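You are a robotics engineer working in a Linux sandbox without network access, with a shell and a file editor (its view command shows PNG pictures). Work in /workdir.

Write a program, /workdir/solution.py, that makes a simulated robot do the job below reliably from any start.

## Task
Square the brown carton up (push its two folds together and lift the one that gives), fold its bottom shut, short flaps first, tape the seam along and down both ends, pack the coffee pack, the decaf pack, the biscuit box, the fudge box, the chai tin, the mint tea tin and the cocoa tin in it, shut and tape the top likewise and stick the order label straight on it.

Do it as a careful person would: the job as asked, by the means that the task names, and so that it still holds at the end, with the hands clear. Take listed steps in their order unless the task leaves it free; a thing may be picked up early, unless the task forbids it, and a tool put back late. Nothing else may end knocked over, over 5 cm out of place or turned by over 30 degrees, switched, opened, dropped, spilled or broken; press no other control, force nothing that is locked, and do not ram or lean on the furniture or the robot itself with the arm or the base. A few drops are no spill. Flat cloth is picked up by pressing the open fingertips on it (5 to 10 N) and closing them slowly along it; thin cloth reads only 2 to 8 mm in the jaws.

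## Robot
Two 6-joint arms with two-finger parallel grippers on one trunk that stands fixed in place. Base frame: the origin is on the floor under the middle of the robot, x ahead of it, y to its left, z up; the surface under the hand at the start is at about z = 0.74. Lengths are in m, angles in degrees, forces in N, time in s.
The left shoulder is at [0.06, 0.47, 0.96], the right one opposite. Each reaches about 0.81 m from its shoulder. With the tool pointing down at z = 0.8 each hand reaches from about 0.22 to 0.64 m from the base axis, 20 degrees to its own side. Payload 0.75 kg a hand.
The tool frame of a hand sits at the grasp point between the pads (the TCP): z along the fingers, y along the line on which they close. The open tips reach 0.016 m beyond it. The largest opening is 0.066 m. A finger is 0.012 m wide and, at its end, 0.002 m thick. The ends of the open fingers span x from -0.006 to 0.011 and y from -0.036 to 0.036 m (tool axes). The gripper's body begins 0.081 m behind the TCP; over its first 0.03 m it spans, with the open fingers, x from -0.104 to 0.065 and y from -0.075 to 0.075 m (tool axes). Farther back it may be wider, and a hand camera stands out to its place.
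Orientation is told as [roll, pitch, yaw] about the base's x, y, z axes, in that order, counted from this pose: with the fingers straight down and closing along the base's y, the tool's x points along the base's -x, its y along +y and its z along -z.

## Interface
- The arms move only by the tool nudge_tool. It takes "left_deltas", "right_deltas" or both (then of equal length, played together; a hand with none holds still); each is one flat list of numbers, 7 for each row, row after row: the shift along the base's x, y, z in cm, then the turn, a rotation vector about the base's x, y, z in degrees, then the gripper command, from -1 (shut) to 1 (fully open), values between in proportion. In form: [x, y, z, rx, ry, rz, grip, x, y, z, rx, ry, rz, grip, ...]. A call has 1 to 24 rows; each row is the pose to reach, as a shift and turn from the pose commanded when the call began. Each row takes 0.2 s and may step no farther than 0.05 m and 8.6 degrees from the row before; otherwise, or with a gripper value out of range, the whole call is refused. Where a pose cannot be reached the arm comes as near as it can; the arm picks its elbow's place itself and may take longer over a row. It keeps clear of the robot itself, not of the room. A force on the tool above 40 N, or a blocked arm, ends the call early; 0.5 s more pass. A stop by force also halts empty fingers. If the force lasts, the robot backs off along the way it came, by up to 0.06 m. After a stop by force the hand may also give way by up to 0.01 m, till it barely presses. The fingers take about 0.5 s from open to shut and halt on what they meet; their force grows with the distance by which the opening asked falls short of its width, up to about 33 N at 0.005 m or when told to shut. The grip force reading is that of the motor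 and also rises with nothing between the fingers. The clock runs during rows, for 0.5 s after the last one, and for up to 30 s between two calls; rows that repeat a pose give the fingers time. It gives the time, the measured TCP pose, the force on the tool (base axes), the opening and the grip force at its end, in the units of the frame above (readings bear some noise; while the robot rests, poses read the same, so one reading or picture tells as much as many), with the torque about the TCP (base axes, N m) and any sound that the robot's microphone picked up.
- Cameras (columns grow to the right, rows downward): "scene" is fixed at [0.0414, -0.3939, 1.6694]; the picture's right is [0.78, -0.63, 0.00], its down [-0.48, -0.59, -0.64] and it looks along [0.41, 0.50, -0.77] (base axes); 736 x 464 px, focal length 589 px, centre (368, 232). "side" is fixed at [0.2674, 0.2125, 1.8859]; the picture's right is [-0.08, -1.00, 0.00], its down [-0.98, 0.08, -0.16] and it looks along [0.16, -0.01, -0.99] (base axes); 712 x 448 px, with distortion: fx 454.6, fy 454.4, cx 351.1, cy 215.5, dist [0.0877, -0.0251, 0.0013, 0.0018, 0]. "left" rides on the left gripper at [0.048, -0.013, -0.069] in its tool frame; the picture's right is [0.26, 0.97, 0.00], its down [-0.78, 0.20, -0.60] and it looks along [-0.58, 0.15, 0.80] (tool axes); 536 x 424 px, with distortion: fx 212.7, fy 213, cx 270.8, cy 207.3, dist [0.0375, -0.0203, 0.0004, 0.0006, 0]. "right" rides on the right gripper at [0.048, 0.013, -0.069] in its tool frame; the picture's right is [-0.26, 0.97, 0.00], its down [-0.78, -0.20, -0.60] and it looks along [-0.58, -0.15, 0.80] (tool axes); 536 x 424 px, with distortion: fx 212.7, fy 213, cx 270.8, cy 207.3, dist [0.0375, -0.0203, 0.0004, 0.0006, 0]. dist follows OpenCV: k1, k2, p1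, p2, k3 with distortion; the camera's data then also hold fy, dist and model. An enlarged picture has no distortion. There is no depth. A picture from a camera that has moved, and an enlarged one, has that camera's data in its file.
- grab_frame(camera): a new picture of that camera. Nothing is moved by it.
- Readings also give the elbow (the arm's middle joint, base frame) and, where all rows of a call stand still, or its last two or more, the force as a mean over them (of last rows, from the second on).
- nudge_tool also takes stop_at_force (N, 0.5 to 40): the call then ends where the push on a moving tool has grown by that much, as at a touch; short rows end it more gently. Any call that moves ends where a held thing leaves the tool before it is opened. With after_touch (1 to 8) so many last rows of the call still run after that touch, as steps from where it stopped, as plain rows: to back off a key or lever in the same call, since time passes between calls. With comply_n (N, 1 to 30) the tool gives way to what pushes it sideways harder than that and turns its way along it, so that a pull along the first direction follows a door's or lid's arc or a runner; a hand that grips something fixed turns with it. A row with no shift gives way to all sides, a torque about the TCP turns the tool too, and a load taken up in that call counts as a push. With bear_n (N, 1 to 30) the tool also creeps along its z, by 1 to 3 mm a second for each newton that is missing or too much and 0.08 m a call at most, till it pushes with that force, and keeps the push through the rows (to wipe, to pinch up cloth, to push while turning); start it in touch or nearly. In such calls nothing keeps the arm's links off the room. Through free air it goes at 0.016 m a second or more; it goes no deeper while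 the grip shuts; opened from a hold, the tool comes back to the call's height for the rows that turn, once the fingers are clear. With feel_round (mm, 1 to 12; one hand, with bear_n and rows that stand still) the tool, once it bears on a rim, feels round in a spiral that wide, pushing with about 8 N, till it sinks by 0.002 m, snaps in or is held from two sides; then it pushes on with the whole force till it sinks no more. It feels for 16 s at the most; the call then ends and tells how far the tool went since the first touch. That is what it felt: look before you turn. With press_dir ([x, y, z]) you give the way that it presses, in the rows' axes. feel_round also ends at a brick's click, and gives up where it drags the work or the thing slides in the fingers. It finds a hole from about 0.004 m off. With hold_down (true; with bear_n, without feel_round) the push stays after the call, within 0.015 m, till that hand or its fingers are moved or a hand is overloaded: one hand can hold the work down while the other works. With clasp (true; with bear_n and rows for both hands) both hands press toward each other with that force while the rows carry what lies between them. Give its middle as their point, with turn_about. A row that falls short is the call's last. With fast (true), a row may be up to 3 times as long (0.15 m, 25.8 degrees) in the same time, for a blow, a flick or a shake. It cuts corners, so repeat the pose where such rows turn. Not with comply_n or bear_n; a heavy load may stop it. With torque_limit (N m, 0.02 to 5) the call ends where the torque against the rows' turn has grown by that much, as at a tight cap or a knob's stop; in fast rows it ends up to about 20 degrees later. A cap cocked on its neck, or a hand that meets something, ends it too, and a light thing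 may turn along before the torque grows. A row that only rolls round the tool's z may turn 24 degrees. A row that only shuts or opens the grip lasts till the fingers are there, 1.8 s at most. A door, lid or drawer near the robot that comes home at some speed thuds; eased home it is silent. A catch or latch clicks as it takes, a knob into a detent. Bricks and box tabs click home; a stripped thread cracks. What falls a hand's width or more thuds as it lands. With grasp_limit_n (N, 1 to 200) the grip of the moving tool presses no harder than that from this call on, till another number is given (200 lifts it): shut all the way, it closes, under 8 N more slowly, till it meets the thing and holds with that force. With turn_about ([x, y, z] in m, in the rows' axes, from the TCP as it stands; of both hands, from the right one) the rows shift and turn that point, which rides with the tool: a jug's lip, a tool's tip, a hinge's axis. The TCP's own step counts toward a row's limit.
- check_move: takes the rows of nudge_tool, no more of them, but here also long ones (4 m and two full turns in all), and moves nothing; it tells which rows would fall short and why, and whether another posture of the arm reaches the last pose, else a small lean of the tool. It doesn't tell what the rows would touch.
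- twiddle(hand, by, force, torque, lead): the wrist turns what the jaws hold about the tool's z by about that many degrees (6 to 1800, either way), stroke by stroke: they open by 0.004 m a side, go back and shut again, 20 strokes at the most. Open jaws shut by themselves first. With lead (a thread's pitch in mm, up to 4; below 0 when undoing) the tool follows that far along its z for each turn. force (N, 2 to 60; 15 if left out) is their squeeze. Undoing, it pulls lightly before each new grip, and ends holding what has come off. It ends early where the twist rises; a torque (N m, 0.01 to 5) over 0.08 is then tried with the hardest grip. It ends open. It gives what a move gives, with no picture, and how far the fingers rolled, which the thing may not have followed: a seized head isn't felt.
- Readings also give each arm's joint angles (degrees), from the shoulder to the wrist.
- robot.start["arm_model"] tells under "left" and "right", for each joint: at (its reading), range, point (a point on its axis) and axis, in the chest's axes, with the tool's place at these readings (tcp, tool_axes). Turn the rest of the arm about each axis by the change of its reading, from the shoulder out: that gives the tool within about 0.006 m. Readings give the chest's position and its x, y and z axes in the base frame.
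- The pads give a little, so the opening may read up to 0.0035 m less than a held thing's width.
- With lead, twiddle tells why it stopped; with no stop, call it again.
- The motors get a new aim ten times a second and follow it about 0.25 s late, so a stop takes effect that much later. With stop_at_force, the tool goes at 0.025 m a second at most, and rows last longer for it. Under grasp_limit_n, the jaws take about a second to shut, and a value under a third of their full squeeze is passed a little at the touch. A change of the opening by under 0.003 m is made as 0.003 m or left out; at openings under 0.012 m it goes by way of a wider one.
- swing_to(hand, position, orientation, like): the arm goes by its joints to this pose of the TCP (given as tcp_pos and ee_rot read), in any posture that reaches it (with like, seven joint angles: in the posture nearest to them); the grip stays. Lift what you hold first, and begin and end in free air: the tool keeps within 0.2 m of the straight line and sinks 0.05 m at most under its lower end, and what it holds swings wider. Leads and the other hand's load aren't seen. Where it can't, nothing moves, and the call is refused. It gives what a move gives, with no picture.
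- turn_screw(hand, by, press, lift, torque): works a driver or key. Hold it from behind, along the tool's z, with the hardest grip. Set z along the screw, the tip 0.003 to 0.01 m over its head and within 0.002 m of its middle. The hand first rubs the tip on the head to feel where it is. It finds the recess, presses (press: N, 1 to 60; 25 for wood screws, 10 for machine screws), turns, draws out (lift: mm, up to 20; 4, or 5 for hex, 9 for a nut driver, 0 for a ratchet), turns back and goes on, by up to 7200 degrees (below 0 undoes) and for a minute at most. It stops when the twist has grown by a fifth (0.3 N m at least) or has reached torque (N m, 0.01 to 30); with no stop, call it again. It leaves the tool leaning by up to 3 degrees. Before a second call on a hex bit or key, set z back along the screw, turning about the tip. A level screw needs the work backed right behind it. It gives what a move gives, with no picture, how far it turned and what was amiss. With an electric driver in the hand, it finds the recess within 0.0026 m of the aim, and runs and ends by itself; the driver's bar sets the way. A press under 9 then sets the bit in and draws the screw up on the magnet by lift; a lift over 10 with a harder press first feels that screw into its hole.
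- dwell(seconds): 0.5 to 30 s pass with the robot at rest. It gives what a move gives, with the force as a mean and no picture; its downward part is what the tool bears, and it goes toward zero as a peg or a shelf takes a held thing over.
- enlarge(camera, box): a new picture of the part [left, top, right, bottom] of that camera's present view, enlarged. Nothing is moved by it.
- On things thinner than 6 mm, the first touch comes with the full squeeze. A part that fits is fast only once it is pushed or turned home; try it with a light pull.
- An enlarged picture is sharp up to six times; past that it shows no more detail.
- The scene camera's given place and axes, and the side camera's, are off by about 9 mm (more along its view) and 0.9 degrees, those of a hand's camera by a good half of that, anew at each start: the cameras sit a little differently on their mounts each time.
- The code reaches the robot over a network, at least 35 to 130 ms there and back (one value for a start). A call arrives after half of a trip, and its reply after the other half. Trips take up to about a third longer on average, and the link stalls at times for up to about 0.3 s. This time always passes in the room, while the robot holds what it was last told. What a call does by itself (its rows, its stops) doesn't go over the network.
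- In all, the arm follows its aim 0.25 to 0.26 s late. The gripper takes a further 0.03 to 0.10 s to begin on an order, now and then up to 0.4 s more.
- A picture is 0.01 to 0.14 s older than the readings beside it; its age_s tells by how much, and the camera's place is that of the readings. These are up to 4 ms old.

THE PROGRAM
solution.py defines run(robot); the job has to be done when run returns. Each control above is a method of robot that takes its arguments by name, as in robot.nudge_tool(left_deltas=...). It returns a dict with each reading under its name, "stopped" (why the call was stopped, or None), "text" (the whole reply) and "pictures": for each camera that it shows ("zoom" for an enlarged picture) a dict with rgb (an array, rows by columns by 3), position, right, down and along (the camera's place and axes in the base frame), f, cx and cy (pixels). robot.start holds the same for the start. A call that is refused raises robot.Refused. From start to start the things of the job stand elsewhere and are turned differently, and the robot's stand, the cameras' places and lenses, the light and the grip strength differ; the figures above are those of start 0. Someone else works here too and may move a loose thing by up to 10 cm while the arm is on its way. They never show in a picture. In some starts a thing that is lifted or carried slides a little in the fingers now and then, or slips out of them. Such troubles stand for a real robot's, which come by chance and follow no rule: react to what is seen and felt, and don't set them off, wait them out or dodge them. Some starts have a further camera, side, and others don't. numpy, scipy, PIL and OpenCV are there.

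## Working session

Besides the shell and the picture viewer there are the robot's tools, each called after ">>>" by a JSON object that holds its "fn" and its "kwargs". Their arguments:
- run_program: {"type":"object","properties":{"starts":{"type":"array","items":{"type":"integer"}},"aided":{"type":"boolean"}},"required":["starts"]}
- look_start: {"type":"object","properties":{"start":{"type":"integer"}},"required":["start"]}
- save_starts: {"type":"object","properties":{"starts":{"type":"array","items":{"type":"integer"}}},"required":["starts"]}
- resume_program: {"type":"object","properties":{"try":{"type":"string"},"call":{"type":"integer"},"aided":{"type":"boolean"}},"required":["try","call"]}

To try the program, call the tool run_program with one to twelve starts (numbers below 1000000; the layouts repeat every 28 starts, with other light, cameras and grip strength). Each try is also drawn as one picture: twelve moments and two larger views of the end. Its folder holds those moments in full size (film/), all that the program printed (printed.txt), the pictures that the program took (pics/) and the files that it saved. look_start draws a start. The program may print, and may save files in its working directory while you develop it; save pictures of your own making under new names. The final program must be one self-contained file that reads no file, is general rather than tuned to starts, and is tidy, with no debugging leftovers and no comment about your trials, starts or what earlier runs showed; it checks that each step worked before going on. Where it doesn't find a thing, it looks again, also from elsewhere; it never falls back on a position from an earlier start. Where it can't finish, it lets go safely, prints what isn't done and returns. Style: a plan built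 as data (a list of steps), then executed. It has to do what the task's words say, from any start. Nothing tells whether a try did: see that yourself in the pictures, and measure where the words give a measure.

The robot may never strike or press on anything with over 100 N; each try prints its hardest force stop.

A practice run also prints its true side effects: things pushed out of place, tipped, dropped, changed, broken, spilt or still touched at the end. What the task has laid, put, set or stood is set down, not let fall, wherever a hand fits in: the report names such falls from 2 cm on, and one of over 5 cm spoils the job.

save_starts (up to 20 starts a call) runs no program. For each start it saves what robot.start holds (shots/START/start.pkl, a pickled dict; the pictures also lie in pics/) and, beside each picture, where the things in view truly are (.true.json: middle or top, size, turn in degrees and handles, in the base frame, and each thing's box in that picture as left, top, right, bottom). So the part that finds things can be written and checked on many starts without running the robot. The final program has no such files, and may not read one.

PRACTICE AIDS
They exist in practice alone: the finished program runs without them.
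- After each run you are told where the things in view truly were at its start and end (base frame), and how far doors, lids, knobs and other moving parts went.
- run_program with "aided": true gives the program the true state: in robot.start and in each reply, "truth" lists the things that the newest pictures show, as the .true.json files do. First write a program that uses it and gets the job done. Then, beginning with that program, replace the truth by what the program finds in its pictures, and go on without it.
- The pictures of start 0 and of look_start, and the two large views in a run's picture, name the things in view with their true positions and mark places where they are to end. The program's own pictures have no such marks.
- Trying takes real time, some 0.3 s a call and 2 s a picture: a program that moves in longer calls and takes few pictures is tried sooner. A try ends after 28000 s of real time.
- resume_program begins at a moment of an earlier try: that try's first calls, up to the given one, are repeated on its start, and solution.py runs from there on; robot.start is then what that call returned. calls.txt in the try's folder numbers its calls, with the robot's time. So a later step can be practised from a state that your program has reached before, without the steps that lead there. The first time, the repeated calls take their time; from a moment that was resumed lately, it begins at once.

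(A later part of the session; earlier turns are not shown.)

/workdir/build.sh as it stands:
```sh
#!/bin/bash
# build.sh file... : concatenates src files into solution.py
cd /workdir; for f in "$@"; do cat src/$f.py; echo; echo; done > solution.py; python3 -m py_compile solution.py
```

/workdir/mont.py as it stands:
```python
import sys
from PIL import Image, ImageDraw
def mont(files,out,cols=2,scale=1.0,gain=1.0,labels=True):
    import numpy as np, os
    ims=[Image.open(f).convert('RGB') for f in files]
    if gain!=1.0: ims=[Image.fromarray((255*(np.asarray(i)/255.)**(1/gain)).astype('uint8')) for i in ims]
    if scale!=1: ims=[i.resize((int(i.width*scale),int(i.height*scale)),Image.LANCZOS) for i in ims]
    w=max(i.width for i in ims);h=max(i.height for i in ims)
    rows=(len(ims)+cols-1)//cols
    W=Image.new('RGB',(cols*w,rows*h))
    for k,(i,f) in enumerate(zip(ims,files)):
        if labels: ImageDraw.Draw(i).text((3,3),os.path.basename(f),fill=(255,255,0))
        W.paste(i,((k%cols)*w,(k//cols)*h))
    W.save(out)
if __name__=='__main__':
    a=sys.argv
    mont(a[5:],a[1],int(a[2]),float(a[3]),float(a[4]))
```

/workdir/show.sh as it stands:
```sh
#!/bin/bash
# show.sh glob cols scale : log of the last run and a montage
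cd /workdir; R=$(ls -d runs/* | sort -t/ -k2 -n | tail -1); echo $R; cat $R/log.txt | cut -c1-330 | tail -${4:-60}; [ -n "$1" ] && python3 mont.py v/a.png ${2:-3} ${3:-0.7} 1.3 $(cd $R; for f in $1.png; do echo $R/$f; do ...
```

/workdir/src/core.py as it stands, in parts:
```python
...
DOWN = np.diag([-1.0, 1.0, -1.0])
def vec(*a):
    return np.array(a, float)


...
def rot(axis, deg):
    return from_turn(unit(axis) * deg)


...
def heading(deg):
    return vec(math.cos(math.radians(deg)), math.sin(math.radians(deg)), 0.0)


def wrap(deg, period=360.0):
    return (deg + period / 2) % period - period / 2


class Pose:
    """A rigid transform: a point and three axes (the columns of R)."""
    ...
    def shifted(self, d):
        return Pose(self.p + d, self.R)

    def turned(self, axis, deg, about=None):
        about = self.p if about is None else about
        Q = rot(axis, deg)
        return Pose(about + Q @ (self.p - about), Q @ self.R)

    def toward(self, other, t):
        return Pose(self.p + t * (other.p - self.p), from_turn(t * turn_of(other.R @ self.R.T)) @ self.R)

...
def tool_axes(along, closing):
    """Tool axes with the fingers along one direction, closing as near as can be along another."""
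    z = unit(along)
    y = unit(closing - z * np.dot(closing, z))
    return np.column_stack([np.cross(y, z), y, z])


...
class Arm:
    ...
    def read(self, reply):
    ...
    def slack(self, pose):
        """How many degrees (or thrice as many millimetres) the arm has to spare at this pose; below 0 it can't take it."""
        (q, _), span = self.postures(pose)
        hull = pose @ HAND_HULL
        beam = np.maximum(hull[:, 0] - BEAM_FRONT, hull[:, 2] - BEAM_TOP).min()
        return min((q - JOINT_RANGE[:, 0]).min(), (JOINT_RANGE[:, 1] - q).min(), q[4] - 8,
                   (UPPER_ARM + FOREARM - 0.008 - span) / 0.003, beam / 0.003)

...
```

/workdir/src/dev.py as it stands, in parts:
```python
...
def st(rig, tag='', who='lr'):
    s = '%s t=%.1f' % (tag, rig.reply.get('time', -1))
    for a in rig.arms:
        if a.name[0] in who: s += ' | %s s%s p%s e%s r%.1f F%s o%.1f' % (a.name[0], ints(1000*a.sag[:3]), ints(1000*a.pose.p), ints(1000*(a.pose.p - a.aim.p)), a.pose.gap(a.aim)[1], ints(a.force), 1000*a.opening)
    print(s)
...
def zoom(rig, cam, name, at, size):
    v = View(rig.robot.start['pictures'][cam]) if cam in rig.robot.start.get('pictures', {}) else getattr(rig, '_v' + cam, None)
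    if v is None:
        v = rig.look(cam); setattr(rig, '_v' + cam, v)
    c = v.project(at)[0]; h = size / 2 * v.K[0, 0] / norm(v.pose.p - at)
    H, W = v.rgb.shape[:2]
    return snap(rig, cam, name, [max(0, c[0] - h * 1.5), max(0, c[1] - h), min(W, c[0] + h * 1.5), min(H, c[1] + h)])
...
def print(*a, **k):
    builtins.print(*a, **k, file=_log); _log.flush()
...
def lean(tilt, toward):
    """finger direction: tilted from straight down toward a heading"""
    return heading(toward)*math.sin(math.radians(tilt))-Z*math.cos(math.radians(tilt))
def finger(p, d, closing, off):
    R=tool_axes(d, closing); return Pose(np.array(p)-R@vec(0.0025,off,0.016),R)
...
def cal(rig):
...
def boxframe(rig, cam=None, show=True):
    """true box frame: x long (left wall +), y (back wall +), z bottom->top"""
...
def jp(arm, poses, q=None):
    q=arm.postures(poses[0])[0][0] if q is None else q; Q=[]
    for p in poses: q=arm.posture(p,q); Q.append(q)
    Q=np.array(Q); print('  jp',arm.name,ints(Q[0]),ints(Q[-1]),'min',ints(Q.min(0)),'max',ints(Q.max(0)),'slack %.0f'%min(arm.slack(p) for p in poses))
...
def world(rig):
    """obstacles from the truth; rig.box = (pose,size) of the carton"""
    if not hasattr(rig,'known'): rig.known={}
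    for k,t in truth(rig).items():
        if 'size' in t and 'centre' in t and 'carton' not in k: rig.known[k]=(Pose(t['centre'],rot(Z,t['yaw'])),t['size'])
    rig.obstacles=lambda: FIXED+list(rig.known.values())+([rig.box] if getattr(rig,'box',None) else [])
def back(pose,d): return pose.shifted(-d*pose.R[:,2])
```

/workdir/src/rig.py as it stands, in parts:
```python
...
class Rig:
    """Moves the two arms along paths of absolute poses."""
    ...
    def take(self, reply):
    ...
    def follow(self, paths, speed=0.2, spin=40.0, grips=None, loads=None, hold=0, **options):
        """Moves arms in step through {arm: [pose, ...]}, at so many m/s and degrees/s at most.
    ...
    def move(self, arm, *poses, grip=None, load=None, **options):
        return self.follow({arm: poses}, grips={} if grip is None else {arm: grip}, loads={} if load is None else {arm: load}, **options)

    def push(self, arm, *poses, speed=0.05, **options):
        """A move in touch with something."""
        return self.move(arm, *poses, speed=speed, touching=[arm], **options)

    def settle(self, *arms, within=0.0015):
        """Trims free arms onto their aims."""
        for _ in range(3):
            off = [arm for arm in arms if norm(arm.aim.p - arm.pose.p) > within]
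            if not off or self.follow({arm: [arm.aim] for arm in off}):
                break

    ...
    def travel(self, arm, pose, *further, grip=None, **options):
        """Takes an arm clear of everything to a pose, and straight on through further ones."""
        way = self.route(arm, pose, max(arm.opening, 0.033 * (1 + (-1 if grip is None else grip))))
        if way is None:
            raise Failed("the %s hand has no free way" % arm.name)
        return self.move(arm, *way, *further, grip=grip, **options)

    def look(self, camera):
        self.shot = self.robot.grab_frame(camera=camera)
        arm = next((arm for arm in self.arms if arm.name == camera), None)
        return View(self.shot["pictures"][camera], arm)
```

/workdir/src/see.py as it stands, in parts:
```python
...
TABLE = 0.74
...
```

```bash
cd /workdir; cat > src/exp.py <<'EOF'
START=4
def topframe(B):
    h=math.degrees(math.atan2(B.R[1,0],B.R[0,0]))
    return Pose(B.p+0.051*Z,rot(Z,h))
def experiment(robot):
    rig = Rig(robot); L, R = rig.arms; cal(rig); rig.look('scene'); world(rig)
    B=boxframe(rig,'scene'); rig.box=(B,(0.25,0.18,0.275))
    def hand(P,th=0,out=0,skew=30):
        H=P@Pose(vec(0,0.08675,-0.051),rot(X,th))
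        d=vec(math.sin(math.radians(skew)),0,math.cos(math.radians(skew)))
        return H@Pose(vec(0,0,-0.086+0.012)-out*d,tool_axes(d,-Y))
    E=Pose(vec(0.40,-0.05,0.877),np.column_stack([Y,X,-Z]))
    P=lambda t: B.toward(E,t).shifted(Z*(0.05*math.sin(math.pi*t)**0.7))
    jp(R,[hand(P(t)) for t in np.linspace(0,1,11)])
    rig.travel(R,hand(B,0,0.07),hand(B,0,0.04),grip=0.3); rig.settle(R)
    rig.move(R,hand(B),speed=0.08); rig.push(R,R.aim,grip=-1,hold=3); st(rig,'pinched','r')
    rig.push(R,*[hand(P(u)) for u in np.arange(1,17)/16],speed=0.12,spin=30); st(rig,'up','r'); boxframe(rig,'scene')
    rig.push(R,R.aim,grip=0.3,hold=2); rig.move(R,back(R.aim,0.06)); B=boxframe(rig,'scene'); zoom(rig,'scene','a0',B.p+0.03*Z,0.5)
    rig.box=(B,(0.25,0.18,0.275)); T=topframe(B)
    def flap(s,th,r=0.06,out=0.004):
        c,n=math.cos(math.radians(th)),math.sin(math.radians(th)); le=math.radians(50-40*max(0,th)/130)
        return T@finger(vec(s*0.12175,0,-0.004)+r*vec(-s*n,0,c)+out*vec(s*c,0,n),vec(-s*math.sin(le),0,-math.cos(le)),np.cross(Z,s*X),0)
    for a in rig.arms:
        print(np.round(flap(a.side,90).R[:,0],2)); jp(a,[flap(a.side,t) for t in range(0,131,10)])
        rig.travel(a,flap(a.side,0,out=0.035),flap(a.side,0,out=0.012),grip=-1)
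    rig.settle(L,R)
    def fold(ths,**o): rig.follow({a:[flap(a.side,t) for t in ths] for a in rig.arms},speed=0.06,touching=rig.arms,**o); st(rig,str(ths[-1])); boxframe(rig,'scene')
    fold([0,10,20,30,40]); zoom(rig,'scene','a1',B.p+0.03*Z,0.5); fold([50,60,70,80,90]); fold([100,110,120,130]); zoom(rig,'scene','a2',B.p+0.03*Z,0.5)
    robot.dwell(seconds=7)
    fold([120,110,100,90,80])
    rig.follow({a:[a.aim.shifted(0.12*Z+a.side*0.05*Y)] for a in rig.arms}); boxframe(rig,'scene'); zoom(rig,'scene','a3',B.p+0.03*Z,0.5)
EOF
./build.sh core see calib rig dev exp
```

```text
(no output)
```

>>> {"fn": "resume_program", "kwargs": {"try": "049_start4", "call": 27, "aided": true}}

```text
start 4: the program ran to its end; ended at 93 s after 34 calls; force stops 0; side effects: none; picture: runs/060_start4/film.png
truly, at the start (base frame, m): brown carton middle [0.4, -0.085, 0.742], turned -90.0 degrees; coffee pack middle [0.304, 0.172, 0.757], turned -114.0 degrees; brown carton inside top [0.355, -0.085, 0.828], turned -90.0 degrees; decaf pack middle [0.42, 0.333, 0.757], turned 74.0 degrees; biscuit box middle [0.461, 0.151, 0.755], turned 24.0 degrees; fudge box middle [0.603, -0.041, 0.754], turned -148.0 degrees; chai tin middle [0.575, 0.096, 0.758], turned 164.0 degrees; mint tea tin middle [0.5, 0.245, 0.758], turned 106.0 degrees; cocoa tin middle [0.618, 0.211, 0.758], turned 14.0 degrees; order label middle [0.645, -0.47, 0.815], turned -90.0 degrees; brown carton left bottom flap middle [0.31, -0.05, 0.749], turned to 0.0 degrees (shut 90.0, open 0.0); brown carton front bottom flap middle [0.306, -0.085, 0.742], turned to 0.0 degrees (shut 90.0, open 0.0); brown carton left wall middle [0.4, -0.05, 0.749], turned to 2.0 degrees (shut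 90.0, open 0.0); brown carton back bottom flap middle [0.306, -0.255, 0.752], turned to 0.0 degrees (shut 90.0, open 0.0); brown carton back wall middle [0.4, -0.255, 0.752], turned to 178.0 degrees (shut 90.0, open 0.0); brown carton left top flap middle [0.49, -0.05, 0.749], turned to 0.0 degrees (shut 90.0, open 0.0)
truly, at the end (base frame, m): brown carton middle [0.309, -0.094, 0.876], turned -75.0 degrees; coffee pack middle [0.304, 0.172, 0.757], turned -114.0 degrees; brown carton inside top [0.393, -0.072, 0.921], turned -75.0 degrees; decaf pack middle [0.42, 0.333, 0.757], turned 74.0 degrees; biscuit box middle [0.461, 0.151, 0.755], turned 24.0 degrees; fudge box middle [0.603, -0.041, 0.754], turned -148.0 degrees; chai tin middle [0.575, 0.096, 0.758], turned 164.0 degrees; mint tea tin middle [0.5, 0.245, 0.758], turned 106.0 degrees; cocoa tin middle [0.618, 0.211, 0.758], turned 14.0 degrees; order label middle [0.645, -0.47, 0.815], turned -90.0 degrees; brown carton left bottom flap middle [0.371, 0.009, 0.95], turned to 51.8 degrees (shut 90.0, open 0.0); brown carton right bottom flap middle [0.415, -0.151, 0.925], turned to 87.4 degrees (shut 90.0, open 0.0); brown carton front bottom flap middle [0.309, -0.094, 0.97], turned to 0.1 degrees (shut 90.0, open 0.0); brown carton back bottom flap middle [0.478, -0.057, 0.97], turned to 1.4 degrees (shut 90.0, open 0.0); brown carton right wall middle [0.425, -0.193, 0.876], turned to 87.7 degrees (shut 90.0, open 0.0); brown carton left wall middle [0.364, 0.042, 0.876], turned to 87.7 degrees (shut 90.0, open 0.0)
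truly, parts that move: brown carton left bottom flap turns from 90 (shut) to 0 (open) degrees: 0 at the start, 0 to 88.6 on the way, 51.8 at the end; brown carton front bottom flap turns from 90 (shut) to 0 (open) degrees: 0 at the start, 0 to 0.1 on the way, 0.1 at the end; brown carton left wall turns from 90 (shut) to 0 (open) degrees: 2 at the start, 2 to 94.3 on the way, 87.7 at the end; brown carton back bottom flap turns from 90 (shut) to 0 (open) degrees: 0 at the start, 0 to 3 on the way, 1.4 at the end; brown carton back wall turns from 90 (shut) to 0 (open) degrees: 178 at the start, 85.7 to 178 on the way, 92.3 at the end; brown carton left top flap turns from 90 (shut) to 0 (open) degrees: 0 at the start, 0 to 0.1 on the way, 0.1 at the end; brown carton right wall turns from 90 (shut) to 0 (open) degrees: 91.9 at the start, 87.7 to 92 on the way, 87.7 at the end; brown carton right bottom flap turns from 90 (shut) to 0 (open) degrees: 0 at the start, 0 to 126 on the way, 87.4 at the end
```

```bash
cd /workdir; ./show.sh 'a?' 2 0.7
```

```text
runs/060_start4
    B(399,-101,829) hd89.6 up(100,-1,0) phi91.9 res0.6 backB=0 backT=0 rightB=0 rightT=0
  jp right (81,27,137,-124,81,74) (36,39,48,27,77,-58) min (36,-1,48,-124,26,-59) max (81,39,137,27,81,74) slack 2
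pinched t=51.0 | r s(-1,2,-2) p(274,-96,915) e(0,4,0) r0.5 F(0,1,3) o2.5
up t=55.6 | r s(-1,2,-2) p(508,-62,1045) e(21,-12,43) r8.3 F(-3,-6,20) o8.1
    B(473,-70,893) hd89.8 up(37,0,-93) phi94.3 res0.5 backB=1 frontB=0 leftB=0 rightB=0
    B(397,-71,876) hd104.4 up(0,0,-100) phi90.9 res0.7 backB=1 leftB=0 leftT=0 rightB=0
[ 0.23 -0.9   0.38]
  jp left (45,8,108,51,29,115) (56,39,61,1,69,163) min (45,8,61,1,29,115) max (56,39,108,51,69,163) slack 16
[-0.23  0.9   0.38]
  jp right (15,17,94,55,76,72) (37,26,84,13,67,108) min (15,17,84,13,67,72) max (37,26,94,55,76,108) slack 37
40 t=77.3 | l s(-1,0,-3) p(379,30,981) e(6,6,-2) r0.8 F(-5,10,0) o0.0 | r s(1,0,1) p(432,-181,982) e(11,-16,-1) r2.0 F(-5,-7,1) o0.0
    B(396,-70,876) hd104.4 up(0,0,-100) phi90.7 res0.4 backB=1 frontB=0 leftB=38 rightB=27
90 t=79.6 | l s(-1,0,-3) p(388,1,949) e(8,4,8) r1.7 F(-7,12,9) o0.0 | r s(1,0,1) p(425,-151,943) e(11,-12,2) r1.6 F(-4,-6,5) o0.0
    B(398,-72,876) hd103.8 up(0,0,-100) phi89.1 res0.5 backB=3 frontB=0 leftB=80 rightB=89
130 t=81.2 | l s(-1,0,-3) p(392,4,942) e(15,-1,39) r5.8 F(-7,11,23) o0.0 | r s(1,0,1) p(416,-144,906) e(-1,3,3) r1.2 F(-3,-1,4) o0.0
    B(400,-75,876) hd102.9 up(0,0,-100) phi87.7 res0.5 backB=3 leftB=88 rightB=125
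80 t=91.0 | l s(-1,0,-3) p(383,2,949) e(3,3,-2) r0.3 F(8,-8,2) o0.0 | r s(1,0,1) p(415,-141,946) e(0,1,-5) r0.8 F(8,5,0) o0.0
    B(395,-76,876) hd104.5 up(0,0,-100) phi87.7 res0.6 backB=1 frontB=0 leftB=80 rightB=87
    B(394,-75,876) hd104.6 up(0,0,-100) phi87.7 res0.4 backB=1 frontB=0 leftB=52 rightB=87
```

View /workdir/v/a.png

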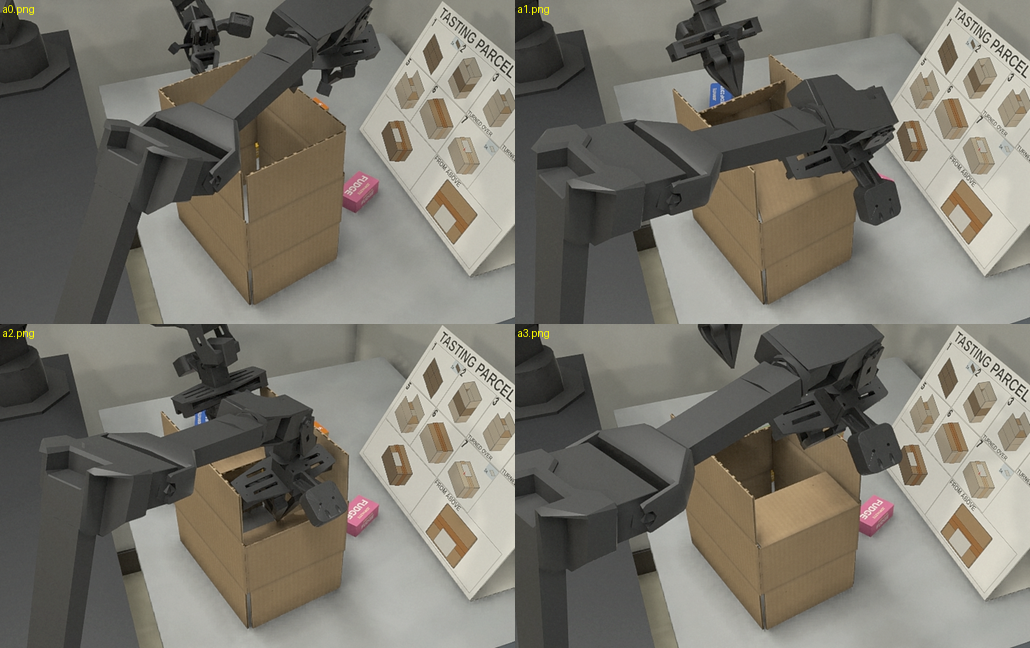

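```bash
cd /workdir; cat t18.py | head -30; cat t21.py; ls v | head -50; ls runs | head -70 | tr '\n' ' '
```

```text
from tools import *
import pickle
exec(open('src/dev.py').read().replace("_log = open('log.txt', 'w')","import sys; _log=sys.stdout").replace("Arm.read=_read2",""))
start=pickle.load(open('shots/0/start.pkl','rb'))
L,R=Arm('left',start),Arm('right',start)
if __name__=='__main__':
    B0=Pose(vec(0.515,-0.035,0.828),np.column_stack([Y,Z,X]))
    for sg in (1,-1):
        for arm,s in ((L,1),(R,-1)):
            h=finger(vec(s*0.1235,0.045,0),vec(-s*math.cos(0.35),0,math.sin(0.35)),sg*Y,0)
            path=[Pose(B0.p+vec(-0.095*t,0,0.085*min(1,3*t)),rot(Y,90*t)@B0.R)@h for t in np.linspace(0,1,10)]
            print(sg,np.round(path[-1].R[:,0],2)); jp(arm,path)
from t18 import *
import json
LAY={}
for s in range(14):
    try: T=json.load(open(glob.glob('shots/%d/pics/*side*.true.json'%s)[0] if glob.glob('shots/%d/pics/*side*.true.json'%s) else glob.glob('shots/%d/pics/*scene*.true.json'%s)[0]))
    except Exception as e: print(s,e); continue
    D={}
    for f in glob.glob('shots/%d/pics/*.true.json'%s):
        T=json.load(open(f)); T=T['things'] if isinstance(T,dict) and 'things' in T else T
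        D.update({t['name']:t for t in T})
    LAY[s]=D
if __name__=='__main__':
    for s,D in LAY.items():
        print(s,*[(k[:5],D[k]['centre'][:2],D[k]['yaw']) for k in D if k in('brown carton','order label') or 'gun' in k])
a.png
b.png
scene6.png
side6.png
002_start1 003_start0 004_start0 005_start3 005_start4 006_start4 007_start4 008_start4 009_start4 010_start4 011_start4 012_start4 013_start4 014_start4 015_start4 016_start4 017_start4 018_start4 019_start2 019_start4 020_start4 021_start4 022_start4 023_start4 024_start1 024_start10 024_start4 024_start5 024_start6 024_start8 025_start10 026_start10 027_start10 028_start6 029_start6 030_start6 031_start6 032_start6 033_start6 034_start6 035_start6 036_start6 037_start6 038_start6 039_start6 040_start6 041_start4 042_start4 043_start4 044_start4 045_start4 046_start4 047_start4 048_start4 049_start4 050_start4 051_start4 052_start4 053_start4 054_start4 055_start4 056_start4 057_start4 058_start4 059_start4 060_start4 
```

```bash
cd /workdir; cat > src/exp_steps.py <<'EOF'
def topframe(B,near=90):
    h=math.degrees(math.atan2(B.R[1,0],B.R[0,0])); h=near+wrap(h-near,180)
    return Pose(B.p+0.051*Z,rot(Z,h))
def pinch_long(P,out=0,skew=30):
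    d=vec(math.sin(math.radians(skew)),0,math.cos(math.radians(skew)))
    return P@Pose(vec(0,0.08675,-0.051-0.086+0.012)-out*d,tool_axes(d,-Y))
def on_flap(T,hinge,outward,th,r,along=0,out=0.0035):
    c,n=math.cos(math.radians(th)),math.sin(math.radians(th))
    normal=outward*c+Z*n
    return T@(hinge+r*(Z*c-outward*n)+out*normal+along*np.cross(outward,Z)), T.R@normal
EOF
cat > src/exp.py <<'EOF'
START=4
def experiment(robot):
    rig = Rig(robot); L, R = rig.arms; cal(rig); rig.look('scene'); world(rig)
    B=boxframe(rig,'scene'); rig.box=(B,(0.25,0.18,0.275))
    G=rig.known['tape gun'][0] if 'tape gun' in rig.known else None; print(rig.known.keys())
    rig.travel(L,Pose(vec(0.3,0.3,1.0),DOWN))
    h=math.degrees(math.atan2(B.R[1,0],B.R[0,0]))
    E=B.turned(Z,-15-h); E.p=vec(0.42,-0.06,0.877)
    path=[B.toward(E,t).shifted(0.02*Z) for t in np.linspace(0,1,6)]
    jp(R,[pinch_long(P,skew=15) for P in path])
    rig.travel(R,pinch_long(B,0.07,15),pinch_long(B,0.04,15),grip=0.3); rig.settle(R)
    rig.move(R,pinch_long(B,0,15),speed=0.08); rig.push(R,R.aim,grip=-1,hold=3); st(rig,'pinched','r')
    rig.push(R,*[pinch_long(P,0,15) for P in path+[E]],speed=0.1,spin=40); st(rig,'turned','r')
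    rig.push(R,R.aim,grip=0.3,hold=2); rig.move(R,back(R.aim,0.06)); B=boxframe(rig,'scene'); rig.box=(B,(0.25,0.18,0.275))
    T=topframe(B,0); h=math.degrees(math.atan2(T.R[1,0],T.R[0,0]))
    def hand(a,th,out=0.0035,r=0.066):
        s=a.side; p,n=on_flap(T,s*0.08675*Y,s*Y,th,r,-0.06 if s>0 else 0,out)
        if s>0: return finger(p,lean(50,h-45),SL*heading(h+45),-SL*0.033),n
        return finger(p,lean(50,h+75),SR*heading(h-15),0),n
    for SL in (1,-1):
        SR=SL
        for a in rig.arms: print(SL,np.round(hand(a,0)[0].R[:,0],2)); jp(a,[hand(a,t)[0] for t in range(0,91,10)])
    SL,SR=1,-1
    for a,g in ((R,-1),(L,1)): rig.travel(a,hand(a,0,0.035)[0],hand(a,0,0.012)[0],grip=g)
    rig.settle(L,R)
    def fold(ths,N=5,**o): rig.follow({a:[hand(a,t)[0] for t in ths] for a in rig.arms},loads={a:[-N*min(1,t/15)*hand(a,t)[1] for t in ths] for a in rig.arms},speed=0.06,touching=rig.arms,**o); st(rig,str(ths[-1])); boxframe(rig,'scene')
    fold([0,10,20]); zoom(rig,'scene','a0',B.p+0.03*Z,0.5); fold([30,40,50]); zoom(rig,'scene','a1',B.p+0.03*Z,0.5); fold([60,70,80,90]); zoom(rig,'scene','a2',B.p+0.03*Z,0.5)
    zoom(rig,'scene','a3',vec(0.48,-0.5,0.76),0.3)
EOF
./build.sh core see calib rig dev exp_steps exp
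```

```text
(no output)
```

>>> {"fn": "resume_program", "kwargs": {"try": "060_start4", "call": 34, "aided": true}}

```text
start 4: the program ran to its end; ended at 64 s after 11 calls; force stops 0; side effects: tp carton back bottom is still touched; picture: runs/061_start4/film.png
truly, at the start (base frame, m): brown carton middle [0.4, -0.085, 0.742], turned -90.0 degrees; coffee pack middle [0.304, 0.172, 0.757], turned -114.0 degrees; brown carton inside top [0.355, -0.085, 0.828], turned -90.0 degrees; decaf pack middle [0.42, 0.333, 0.757], turned 74.0 degrees; biscuit box middle [0.461, 0.151, 0.755], turned 24.0 degrees; fudge box middle [0.603, -0.041, 0.754], turned -148.0 degrees; chai tin middle [0.575, 0.096, 0.758], turned 164.0 degrees; mint tea tin middle [0.5, 0.245, 0.758], turned 106.0 degrees; cocoa tin middle [0.618, 0.211, 0.758], turned 14.0 degrees; order label middle [0.645, -0.47, 0.815], turned -90.0 degrees; brown carton left bottom flap middle [0.31, -0.05, 0.749], turned to 0.0 degrees (shut 90.0, open 0.0); brown carton front bottom flap middle [0.306, -0.085, 0.742], turned to 0.0 degrees (shut 90.0, open 0.0); brown carton left wall middle [0.4, -0.05, 0.749], turned to 2.0 degrees (shut 90.0, open 0.0); brown carton back bottom flap middle [0.306, -0.255, 0.752], turned to 0.0 degrees (shut 90.0, open 0.0); brown carton back wall middle [0.4, -0.255, 0.752], turned to 178.0 degrees (shut 90.0, open 0.0); brown carton left top flap middle [0.49, -0.05, 0.749], turned to 0.0 degrees (shut 90.0, open 0.0)
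truly, at the end (base frame, m): brown carton middle [0.409, -0.074, 0.771], turned -138.0 degrees; coffee pack middle [0.304, 0.172, 0.757], turned -114.0 degrees; brown carton inside top [0.384, -0.045, 0.861], turned -138.0 degrees; decaf pack middle [0.42, 0.333, 0.757], turned 74.0 degrees; biscuit box middle [0.461, 0.151, 0.755], turned 24.0 degrees; fudge box middle [0.622, -0.057, 0.754], turned -117.0 degrees; chai tin middle [0.575, 0.096, 0.758], turned 164.0 degrees; mint tea tin middle [0.5, 0.245, 0.758], turned 106.0 degrees; cocoa tin middle [0.618, 0.211, 0.758], turned 14.0 degrees; order label middle [0.645, -0.47, 0.815], turned -90.0 degrees; brown carton back bottom flap middle [0.352, -0.016, 0.948], turned to 3.6 degrees (shut 90.0, open 0.0); brown carton back wall middle [0.414, -0.086, 0.944], turned to 92.1 degrees (shut 90.0, open 0.0); brown carton right bottom flap middle [0.261, -0.094, 0.865], turned to 0.0 degrees (shut 90.0, open 0.0); brown carton left bottom flap middle [0.443, 0.068, 0.863], turned to -0.0 degrees (shut 90.0, open 0.0); brown carton front bottom flap middle [0.347, -0.004, 0.778], turned to 0.0 degrees (shut 90.0, open 0.0); brown carton right wall middle [0.321, -0.161, 0.858], turned to 87.9 degrees (shut 90.0, open 0.0)
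truly, parts that move: brown carton left bottom flap turns from 90 (shut) to 0 (open) degrees: 0 at the start, 0 to 0 on the way, -0 at the end; brown carton front bottom flap turns from 90 (shut) to 0 (open) degrees: 0 at the start, 0 to 0 on the way, 0 at the end; brown carton left wall turns from 90 (shut) to 0 (open) degrees: 2 at the start, 2 to 92.7 on the way, 87.9 at the end; brown carton back bottom flap turns from 90 (shut) to 0 (open) degrees: 0 at the start, 0 to 3.6 on the way, 3.6 at the end; brown carton back wall turns from 90 (shut) to 0 (open) degrees: 178 at the start, 87.3 to 178 on the way, 92.1 at the end; brown carton left top flap turns from 90 (shut) to 0 (open) degrees: 0 at the start, 0 to 0 on the way, -0 at the end; brown carton right wall turns from 90 (shut) to 0 (open) degrees: 91.9 at the start, 87.9 to 92.7 on the way, 87.9 at the end; brown carton right bottom flap turns from 90 (shut) to 0 (open) degrees: 0 at the start, 0 to 0 on the way, 0 at the end
```

```bash
cd /workdir; ./show.sh 'a?' 2 0.7
```

```text
runs/061_start4
    B(399,-101,829) hd89.6 up(100,-1,0) phi92.0 res0.7 backB=2 frontB=0 leftB=0 rightB=0
dict_keys(['coffee pack', 'decaf pack', 'biscuit box', 'fudge box', 'chai tin', 'mint tea tin', 'cocoa tin', 'order label'])
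  jp right (85,26,127,-104,83,62) (61,77,11,-90,153,-5) min (61,26,11,-104,83,-5) max (85,78,127,-80,153,62) slack -77
pinched t=61.8 | r s(1,2,4) p(273,-97,916) e(-1,3,1) r0.4 F(-2,-5,5) o2.5
  >> t=64.0 right hand out of reach, approached as far as the arm can: row 8 (row 8: joint 2 at its end (1 is at the shoulder); short by 0.004 m and 1.0 degrees)
STOP t=64.0 | l s(0,1,-5) p(301,299,1009) e(0,0,0) r0.0 F(2,-1,-2) o0.0 | r s(1,2,4) p(328,8,951) e(0,0,0) r0.0 F(-2,-13,0) o2.5
    box ([0.409, -0.074, 0.771], -138.0, 4) backB=3.6 backW=92.1 frontB=0.0 leftB=-0.0 leftW=87.9 rightB=0.0 rightW=87.9
```

View /workdir/v/a.png

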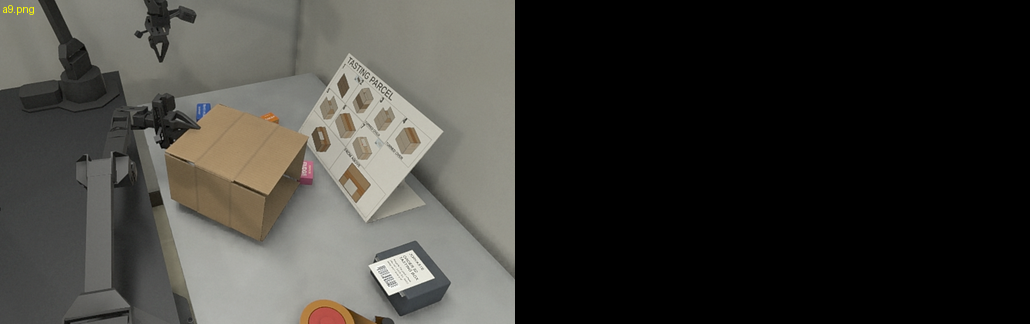

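```bash
cd /workdir; tail -3 runs/060_start4/calls.txt | cut -c1-200; cat >> show.sh <<'EOF'
echo "last call: $(tail -1 $R/calls.txt | cut -c1-60)"
EOF
```

```text
59 92.7 s nudge_tool
60 92.8 s grab_frame
61 93.0 s enlarge
```

>>> {"fn": "resume_program", "kwargs": {"try": "060_start4", "call": 61, "aided": true}}

```text
start 4: the program ran to its end; ended at 103 s after 6 calls; force stops 0; side effects: none; picture: runs/062_start4/film.png
truly, at the start (base frame, m): brown carton middle [0.4, -0.085, 0.742], turned -90.0 degrees; coffee pack middle [0.304, 0.172, 0.757], turned -114.0 degrees; brown carton inside top [0.355, -0.085, 0.828], turned -90.0 degrees; decaf pack middle [0.42, 0.333, 0.757], turned 74.0 degrees; biscuit box middle [0.461, 0.151, 0.755], turned 24.0 degrees; fudge box middle [0.603, -0.041, 0.754], turned -148.0 degrees; chai tin middle [0.575, 0.096, 0.758], turned 164.0 degrees; mint tea tin middle [0.5, 0.245, 0.758], turned 106.0 degrees; cocoa tin middle [0.618, 0.211, 0.758], turned 14.0 degrees; order label middle [0.645, -0.47, 0.815], turned -90.0 degrees; brown carton left bottom flap middle [0.31, -0.05, 0.749], turned to 0.0 degrees (shut 90.0, open 0.0); brown carton front bottom flap middle [0.306, -0.085, 0.742], turned to 0.0 degrees (shut 90.0, open 0.0); brown carton left wall middle [0.4, -0.05, 0.749], turned to 2.0 degrees (shut 90.0, open 0.0); brown carton back bottom flap middle [0.306, -0.255, 0.752], turned to 0.0 degrees (shut 90.0, open 0.0); brown carton back wall middle [0.4, -0.255, 0.752], turned to 178.0 degrees (shut 90.0, open 0.0); brown carton left top flap middle [0.49, -0.05, 0.749], turned to 0.0 degrees (shut 90.0, open 0.0)
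truly, at the end (base frame, m): brown carton middle [0.309, -0.094, 0.876], turned -75.0 degrees; coffee pack middle [0.304, 0.172, 0.757], turned -114.0 degrees; brown carton inside top [0.393, -0.072, 0.921], turned -75.0 degrees; decaf pack middle [0.42, 0.333, 0.757], turned 74.0 degrees; biscuit box middle [0.461, 0.151, 0.755], turned 24.0 degrees; fudge box middle [0.603, -0.041, 0.754], turned -148.0 degrees; chai tin middle [0.575, 0.096, 0.758], turned 164.0 degrees; mint tea tin middle [0.5, 0.245, 0.758], turned 106.0 degrees; cocoa tin middle [0.618, 0.211, 0.758], turned 14.0 degrees; order label middle [0.645, -0.47, 0.815], turned -90.0 degrees; brown carton back bottom flap middle [0.478, -0.057, 0.97], turned to 1.4 degrees (shut 90.0, open 0.0); brown carton right bottom flap middle [0.415, -0.151, 0.925], turned to 87.4 degrees (shut 90.0, open 0.0); brown carton front bottom flap middle [0.309, -0.094, 0.97], turned to 0.1 degrees (shut 90.0, open 0.0); brown carton left bottom flap middle [0.371, 0.009, 0.95], turned to 51.8 degrees (shut 90.0, open 0.0); brown carton back wall middle [0.479, -0.057, 0.876], turned to 92.3 degrees (shut 90.0, open 0.0); brown carton right wall middle [0.425, -0.193, 0.876], turned to 87.7 degrees (shut 90.0, open 0.0)
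truly, parts that move: brown carton left bottom flap turns from 90 (shut) to 0 (open) degrees: 0 at the start, 0 to 88.6 on the way, 51.8 at the end; brown carton front bottom flap turns from 90 (shut) to 0 (open) degrees: 0 at the start, 0 to 0.1 on the way, 0.1 at the end; brown carton left wall turns from 90 (shut) to 0 (open) degrees: 2 at the start, 2 to 94.3 on the way, 87.7 at the end; brown carton back bottom flap turns from 90 (shut) to 0 (open) degrees: 0 at the start, 0 to 3 on the way, 1.4 at the end; brown carton back wall turns from 90 (shut) to 0 (open) degrees: 178 at the start, 85.7 to 178 on the way, 92.3 at the end; brown carton left top flap turns from 90 (shut) to 0 (open) degrees: 0 at the start, 0 to 0.1 on the way, 0.1 at the end; brown carton right bottom flap turns from 90 (shut) to 0 (open) degrees: 0 at the start, 0 to 126 on the way, 87.4 at the end; brown carton right wall turns from 90 (shut) to 0 (open) degrees: 90.9 at the start, 87.7 to 90.9 on the way, 87.7 at the end
```

```bash
cd /workdir; ./show.sh 'a?' 2 0.7
```

```text
runs/062_start4
    B(394,-75,876) hd104.6 up(0,0,-100) phi87.7 res0.4 backB=1 frontB=0 leftB=52 rightB=87
dict_keys(['coffee pack', 'decaf pack', 'biscuit box', 'fudge box', 'chai tin', 'mint tea tin', 'cocoa tin', 'order label'])
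  jp right (39,55,11,17,108,-61) (49,17,76,-11,82,64) min (37,17,11,-11,75,-61) max (49,55,76,17,108,64) slack -7
  >> t=102.3 right hand out of reach, approached as far as the arm can: row 6 (row 6: the arm is stretched; short by 0.005 m and 7.0 degrees)
STOP t=102.3 | l s(1,0,-13) p(298,301,1016) e(0,0,0) r0.0 F(4,-3,-1) o0.0 | r s(0,0,0) p(465,-113,1074) e(0,0,0) r0.0 F(-4,-2,0) o42.6
    box ([0.309, -0.094, 0.876], -75.0, 90) backB=1.4 backW=92.3 frontB=0.1 leftB=51.8 rightB=87.4 rightW=87.7
last call: 67 102.5 s grab_frame
```

View /workdir/v/a.png

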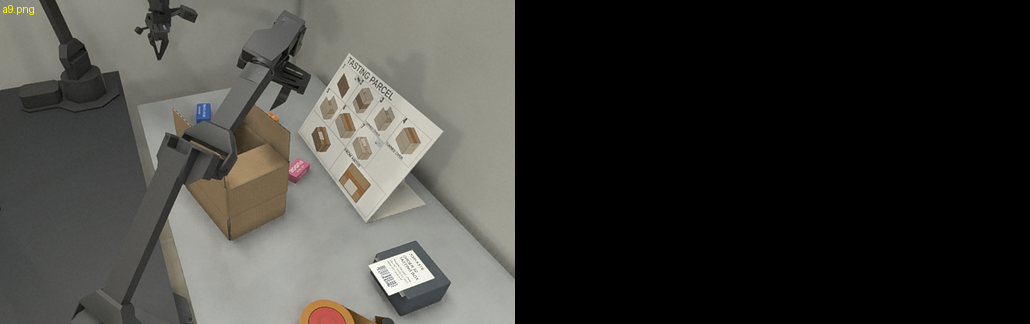

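```bash
cd /workdir; python3 - <<'EOF'
s=open('src/exp.py').read()
s=s.replace("E=B.turned(Z,-15-h)","E=B.turned(Z,165-h)").replace("jp(R,[pinch_long(P,skew=15) for P in path])","pinch_long=lambda P,out=0,skew=0: P@Pose(vec(0,-0.08675,-0.125-out),tool_axes(Z,Y*SG))\n    SG=max((1,-1),key=lambda g: min(R.slack(P@Pose(vec(0,-0.08675,-0.125),tool_axes(Z,Y*g))) for P in path))\n    jp(R,[pinch_long(P,skew=15) for P in path])")
open('src/exp.py','w').write(s)
EOF
./build.sh core see calib rig dev exp_steps exp
```

```text
(no output)
```

>>> {"fn": "resume_program", "kwargs": {"try": "060_start4", "call": 61, "aided": true}}

```text
start 4: the program ran to its end; ended at 125 s after 23 calls; force stops 0; side effects: tp carton front bottom is still touched; picture: runs/063_start4/film.png
truly, at the start (base frame, m): brown carton middle [0.4, -0.085, 0.742], turned -90.0 degrees; coffee pack middle [0.304, 0.172, 0.757], turned -114.0 degrees; brown carton inside top [0.355, -0.085, 0.828], turned -90.0 degrees; decaf pack middle [0.42, 0.333, 0.757], turned 74.0 degrees; biscuit box middle [0.461, 0.151, 0.755], turned 24.0 degrees; fudge box middle [0.603, -0.041, 0.754], turned -148.0 degrees; chai tin middle [0.575, 0.096, 0.758], turned 164.0 degrees; mint tea tin middle [0.5, 0.245, 0.758], turned 106.0 degrees; cocoa tin middle [0.618, 0.211, 0.758], turned 14.0 degrees; order label middle [0.645, -0.47, 0.815], turned -90.0 degrees; brown carton left bottom flap middle [0.31, -0.05, 0.749], turned to 0.0 degrees (shut 90.0, open 0.0); brown carton front bottom flap middle [0.306, -0.085, 0.742], turned to 0.0 degrees (shut 90.0, open 0.0); brown carton left wall middle [0.4, -0.05, 0.749], turned to 2.0 degrees (shut 90.0, open 0.0); brown carton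 back bottom flap middle [0.306, -0.255, 0.752], turned to 0.0 degrees (shut 90.0, open 0.0); brown carton back wall middle [0.4, -0.255, 0.752], turned to 178.0 degrees (shut 90.0, open 0.0); brown carton left top flap middle [0.49, -0.05, 0.749], turned to 0.0 degrees (shut 90.0, open 0.0)
truly, at the end (base frame, m): brown carton middle [0.495, -0.129, 0.876], turned 16.0 degrees; coffee pack middle [0.304, 0.172, 0.757], turned -114.0 degrees; brown carton inside top [0.471, -0.046, 0.921], turned 16.0 degrees; decaf pack middle [0.42, 0.333, 0.757], turned 74.0 degrees; biscuit box middle [0.461, 0.151, 0.755], turned 24.0 degrees; fudge box middle [0.633, -0.033, 0.754], turned -165.0 degrees; chai tin middle [0.575, 0.096, 0.758], turned 164.0 degrees; mint tea tin middle [0.5, 0.245, 0.758], turned 106.0 degrees; cocoa tin middle [0.618, 0.211, 0.758], turned 14.0 degrees; order label middle [0.645, -0.47, 0.815], turned -90.0 degrees; brown carton back bottom flap middle [0.445, 0.036, 0.97], turned to 1.5 degrees (shut 90.0, open 0.0); brown carton front bottom flap middle [0.494, -0.126, 0.97], turned to 4.5 degrees (shut 90.0, open 0.0); brown carton back wall middle [0.444, 0.037, 0.876], turned to 89.0 degrees (shut 90.0, open 0.0); brown carton left bottom flap middle [0.385, -0.07, 0.95], turned to 51.8 degrees (shut 90.0, open 0.0); brown carton right bottom flap middle [0.547, -0.025, 0.934], turned to 75.3 degrees (shut 90.0, open 0.0); brown carton left wall middle [0.352, -0.08, 0.876], turned to 91.0 degrees (shut 90.0, open 0.0)
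truly, parts that move: brown carton left bottom flap turns from 90 (shut) to 0 (open) degrees: 0 at the start, 0 to 51.8 on the way, 51.8 at the end; brown carton front bottom flap turns from 90 (shut) to 0 (open) degrees: 0 at the start, -0.5 to 4.5 on the way, 4.5 at the end; brown carton left wall turns from 90 (shut) to 0 (open) degrees: 2 at the start, 2 to 91 on the way, 91 at the end; brown carton back bottom flap turns from 90 (shut) to 0 (open) degrees: 0 at the start, 0 to 5.1 on the way, 1.5 at the end; brown carton back wall turns from 90 (shut) to 0 (open) degrees: 178 at the start, 89 to 178 on the way, 89 at the end; brown carton left top flap turns from 90 (shut) to 0 (open) degrees: 0 at the start, 0 to 0 on the way, 0 at the end; brown carton right bottom flap turns from 90 (shut) to 0 (open) degrees: 87.4 at the start, 75.3 to 87.4 on the way, 75.3 at the end; brown carton right wall turns from 90 (shut) to 0 (open) degrees: 87.7 at the start, 87.7 to 87.9 on the way, 87.9 at the end
```

```bash
cd /workdir; ./show.sh 'a?' 2 0.7
```

```text
runs/063_start4
    B(394,-75,876) hd104.6 up(0,0,-100) phi87.7 res0.4 backB=1 frontB=0 leftB=52 rightB=87
dict_keys(['coffee pack', 'decaf pack', 'biscuit box', 'fudge box', 'chai tin', 'mint tea tin', 'cocoa tin', 'order label'])
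  jp right (55,18,73,3,90,129) (43,23,66,3,92,57) min (43,17,66,3,89,57) max (55,23,75,3,92,129) slack 20
pinched t=104.0 | r s(2,1,-7) p(310,-97,1001) e(0,1,0) r0.3 F(-2,-1,3) o2.3
turned t=107.1 | r s(2,1,-7) p(397,-143,1004) e(-1,1,2) r2.2 F(1,2,9) o2.3
    B(418,-56,876) hd164.6 up(0,0,-100) phi87.9 res0.4 backB=1 frontB=0 leftB=52 rightB=77
1 [-0.32  0.56 -0.77]
  jp left (45,8,104,32,21,-37) (54,20,100,28,10,-30) min (45,8,100,22,10,-37) max (54,20,104,32,21,-24) slack 4
1 [0.32 0.55 0.77]
  jp right (35,-4,120,52,25,116) (42,12,113,68,15,102) min (35,-4,112,49,15,102) max (42,12,120,68,25,120) slack 6
-1 [ 0.32 -0.56  0.77]
  jp left (45,8,105,33,20,141) (54,20,102,31,10,147) min (45,8,101,24,10,141) max (54,20,105,33,20,154) slack 3
-1 [-0.32 -0.55 -0.77]
  jp right (35,-3,119,50,25,-62) (42,12,112,64,15,-74) min (35,-3,111,47,15,-74) max (42,12,119,64,25,-57) slack 6
20 t=122.2 | l s(0,-2,-7) p(412,63,1002) e(11,12,-1) r1.7 F(-5,18,4) o64.7 | r s(4,0,-7) p(408,-146,1003) e(14,-16,0) r3.1 F(-5,-16,2) o0.0
    B(449,-45,876) hd-176.5 up(0,0,-100) phi88.8 res0.5 backB=5 frontB=2 leftB=52 rightB=76
  >> t=124.6 stopped in row 3 (right hand): the arm was blocked; the commanded pose is now the measured one
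STOP t=124.6 | l s(0,-2,-7) p(416,53,968) e(0,0,0) r0.0 F(-3,3,0) o65.7 | r s(4,0,-7) p(451,-149,997) e(0,0,0) r0.0 F(1,2,3) o0.0
    box ([0.495, -0.129, 0.876], 16.0, 90) backB=1.5 backW=89.0 frontB=4.5 leftB=51.8 leftW=91.0 rightB=75.3
last call: 84 124.7 s grab_frame
```

View /workdir/v/a.png

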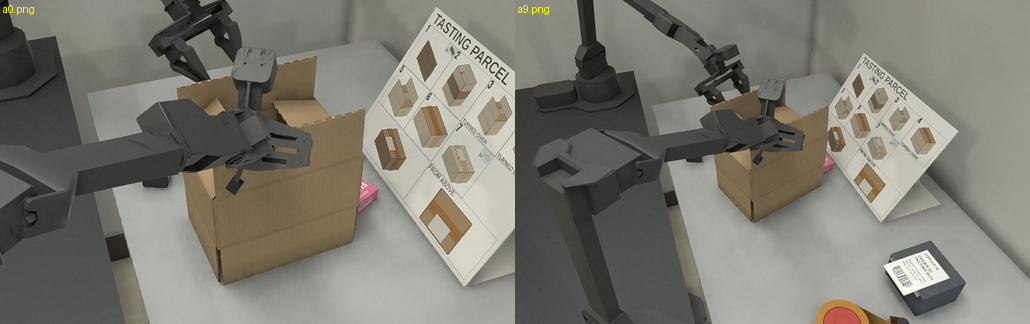

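```bash
cd /workdir; cat >> src/exp_steps.py <<'EOF'
def stand_up(rig):
    L,R=rig.arms
    B=boxframe(rig,'scene'); rig.box=(B,(0.25,0.18,0.275))
    E=Pose(vec(0.40,-0.05,0.877),np.column_stack([Y,X,-Z]))
    def P(t):
        P=B.toward(E,t); P.p[2]=TABLE+np.abs(P.R[2])@vec(0.1235,0.0885,0.137)+0.025; return P
    rig.travel(R,pinch_long(B,0.07),pinch_long(B,0.04),grip=0.3); rig.settle(R)
    rig.move(R,pinch_long(B),speed=0.08); rig.push(R,R.aim,grip=-1,hold=3); st(rig,'pinched','r')
    path=[pinch_long(P(u)) for u in np.arange(0,17)/16]; jp(R,path)
    rig.push(R,*path,speed=0.12,spin=30); st(rig,'up','r'); boxframe(rig,'scene')
    rig.push(R,pinch_long(E)); st(rig,'down','r')
    rig.push(R,R.aim,grip=0.3,hold=2); rig.move(R,back(R.aim,0.04)); B=boxframe(rig,'scene')
    return B
def short_flaps(rig,B,most=150,hold=8,N=7):
    L,R=rig.arms; T=topframe(B)
    def hand(a,th,out=0.0035):
        s=a.side; p,n=on_flap(T,vec(s*0.12175,-0.042,-0.004),s*X,th,0.055,0,out)
        d=T.R@vec(-s*math.tan(math.radians(45*(1-th/150))),-math.tan(math.radians(25)),-1)
        return finger(p,d,T.R@X,0),n
    for a in rig.arms:
        print(np.round(hand(a,90)[0].R[:,0],2)); jp(a,[hand(a,t)[0] for t in range(0,most+1,10)])
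    for a in (R,L): rig.travel(a,hand(a,0,0.035)[0],hand(a,0,0.012)[0],grip=-1)
    rig.settle(L,R)
    def fold(ths,N=N,**o): rig.follow({a:[hand(a,t)[0] for t in ths] for a in rig.arms},loads={a:[-N*min(1,t/30)*hand(a,t)[1] for t in ths] for a in rig.arms},speed=0.08,touching=rig.arms,**o); st(rig,str(ths[-1])); boxframe(rig,'scene')
    fold([0,10,20,30,40]); fold([50,60,70,80,90]); fold([100,110,120]); fold([130,140,most]); zoom(rig,'scene','a2',B.p+0.03*Z,0.5)
    rig.take(rig.robot.dwell(seconds=hold)); st(rig,'held')
    fold([135,120,105],3); fold([90,75],0)
    rig.follow({a:[a.aim.shifted(0.14*Z+a.side*0.05*Y)] for a in rig.arms})
EOF
cat > src/exp.py <<'EOF'
START=4
def experiment(robot):
    rig = Rig(robot); L, R = rig.arms; cal(rig); rig.look('scene'); world(rig)
    B=stand_up(rig); rig.box=(B,(0.25,0.18,0.275))
    short_flaps(rig,B); boxframe(rig,'scene'); zoom(rig,'scene','a3',B.p+0.03*Z,0.5)
    for k in range(2): robot.dwell(seconds=10); boxframe(rig,'scene')
EOF
./build.sh core see calib rig dev exp_steps exp
```

```text
(no output)
```

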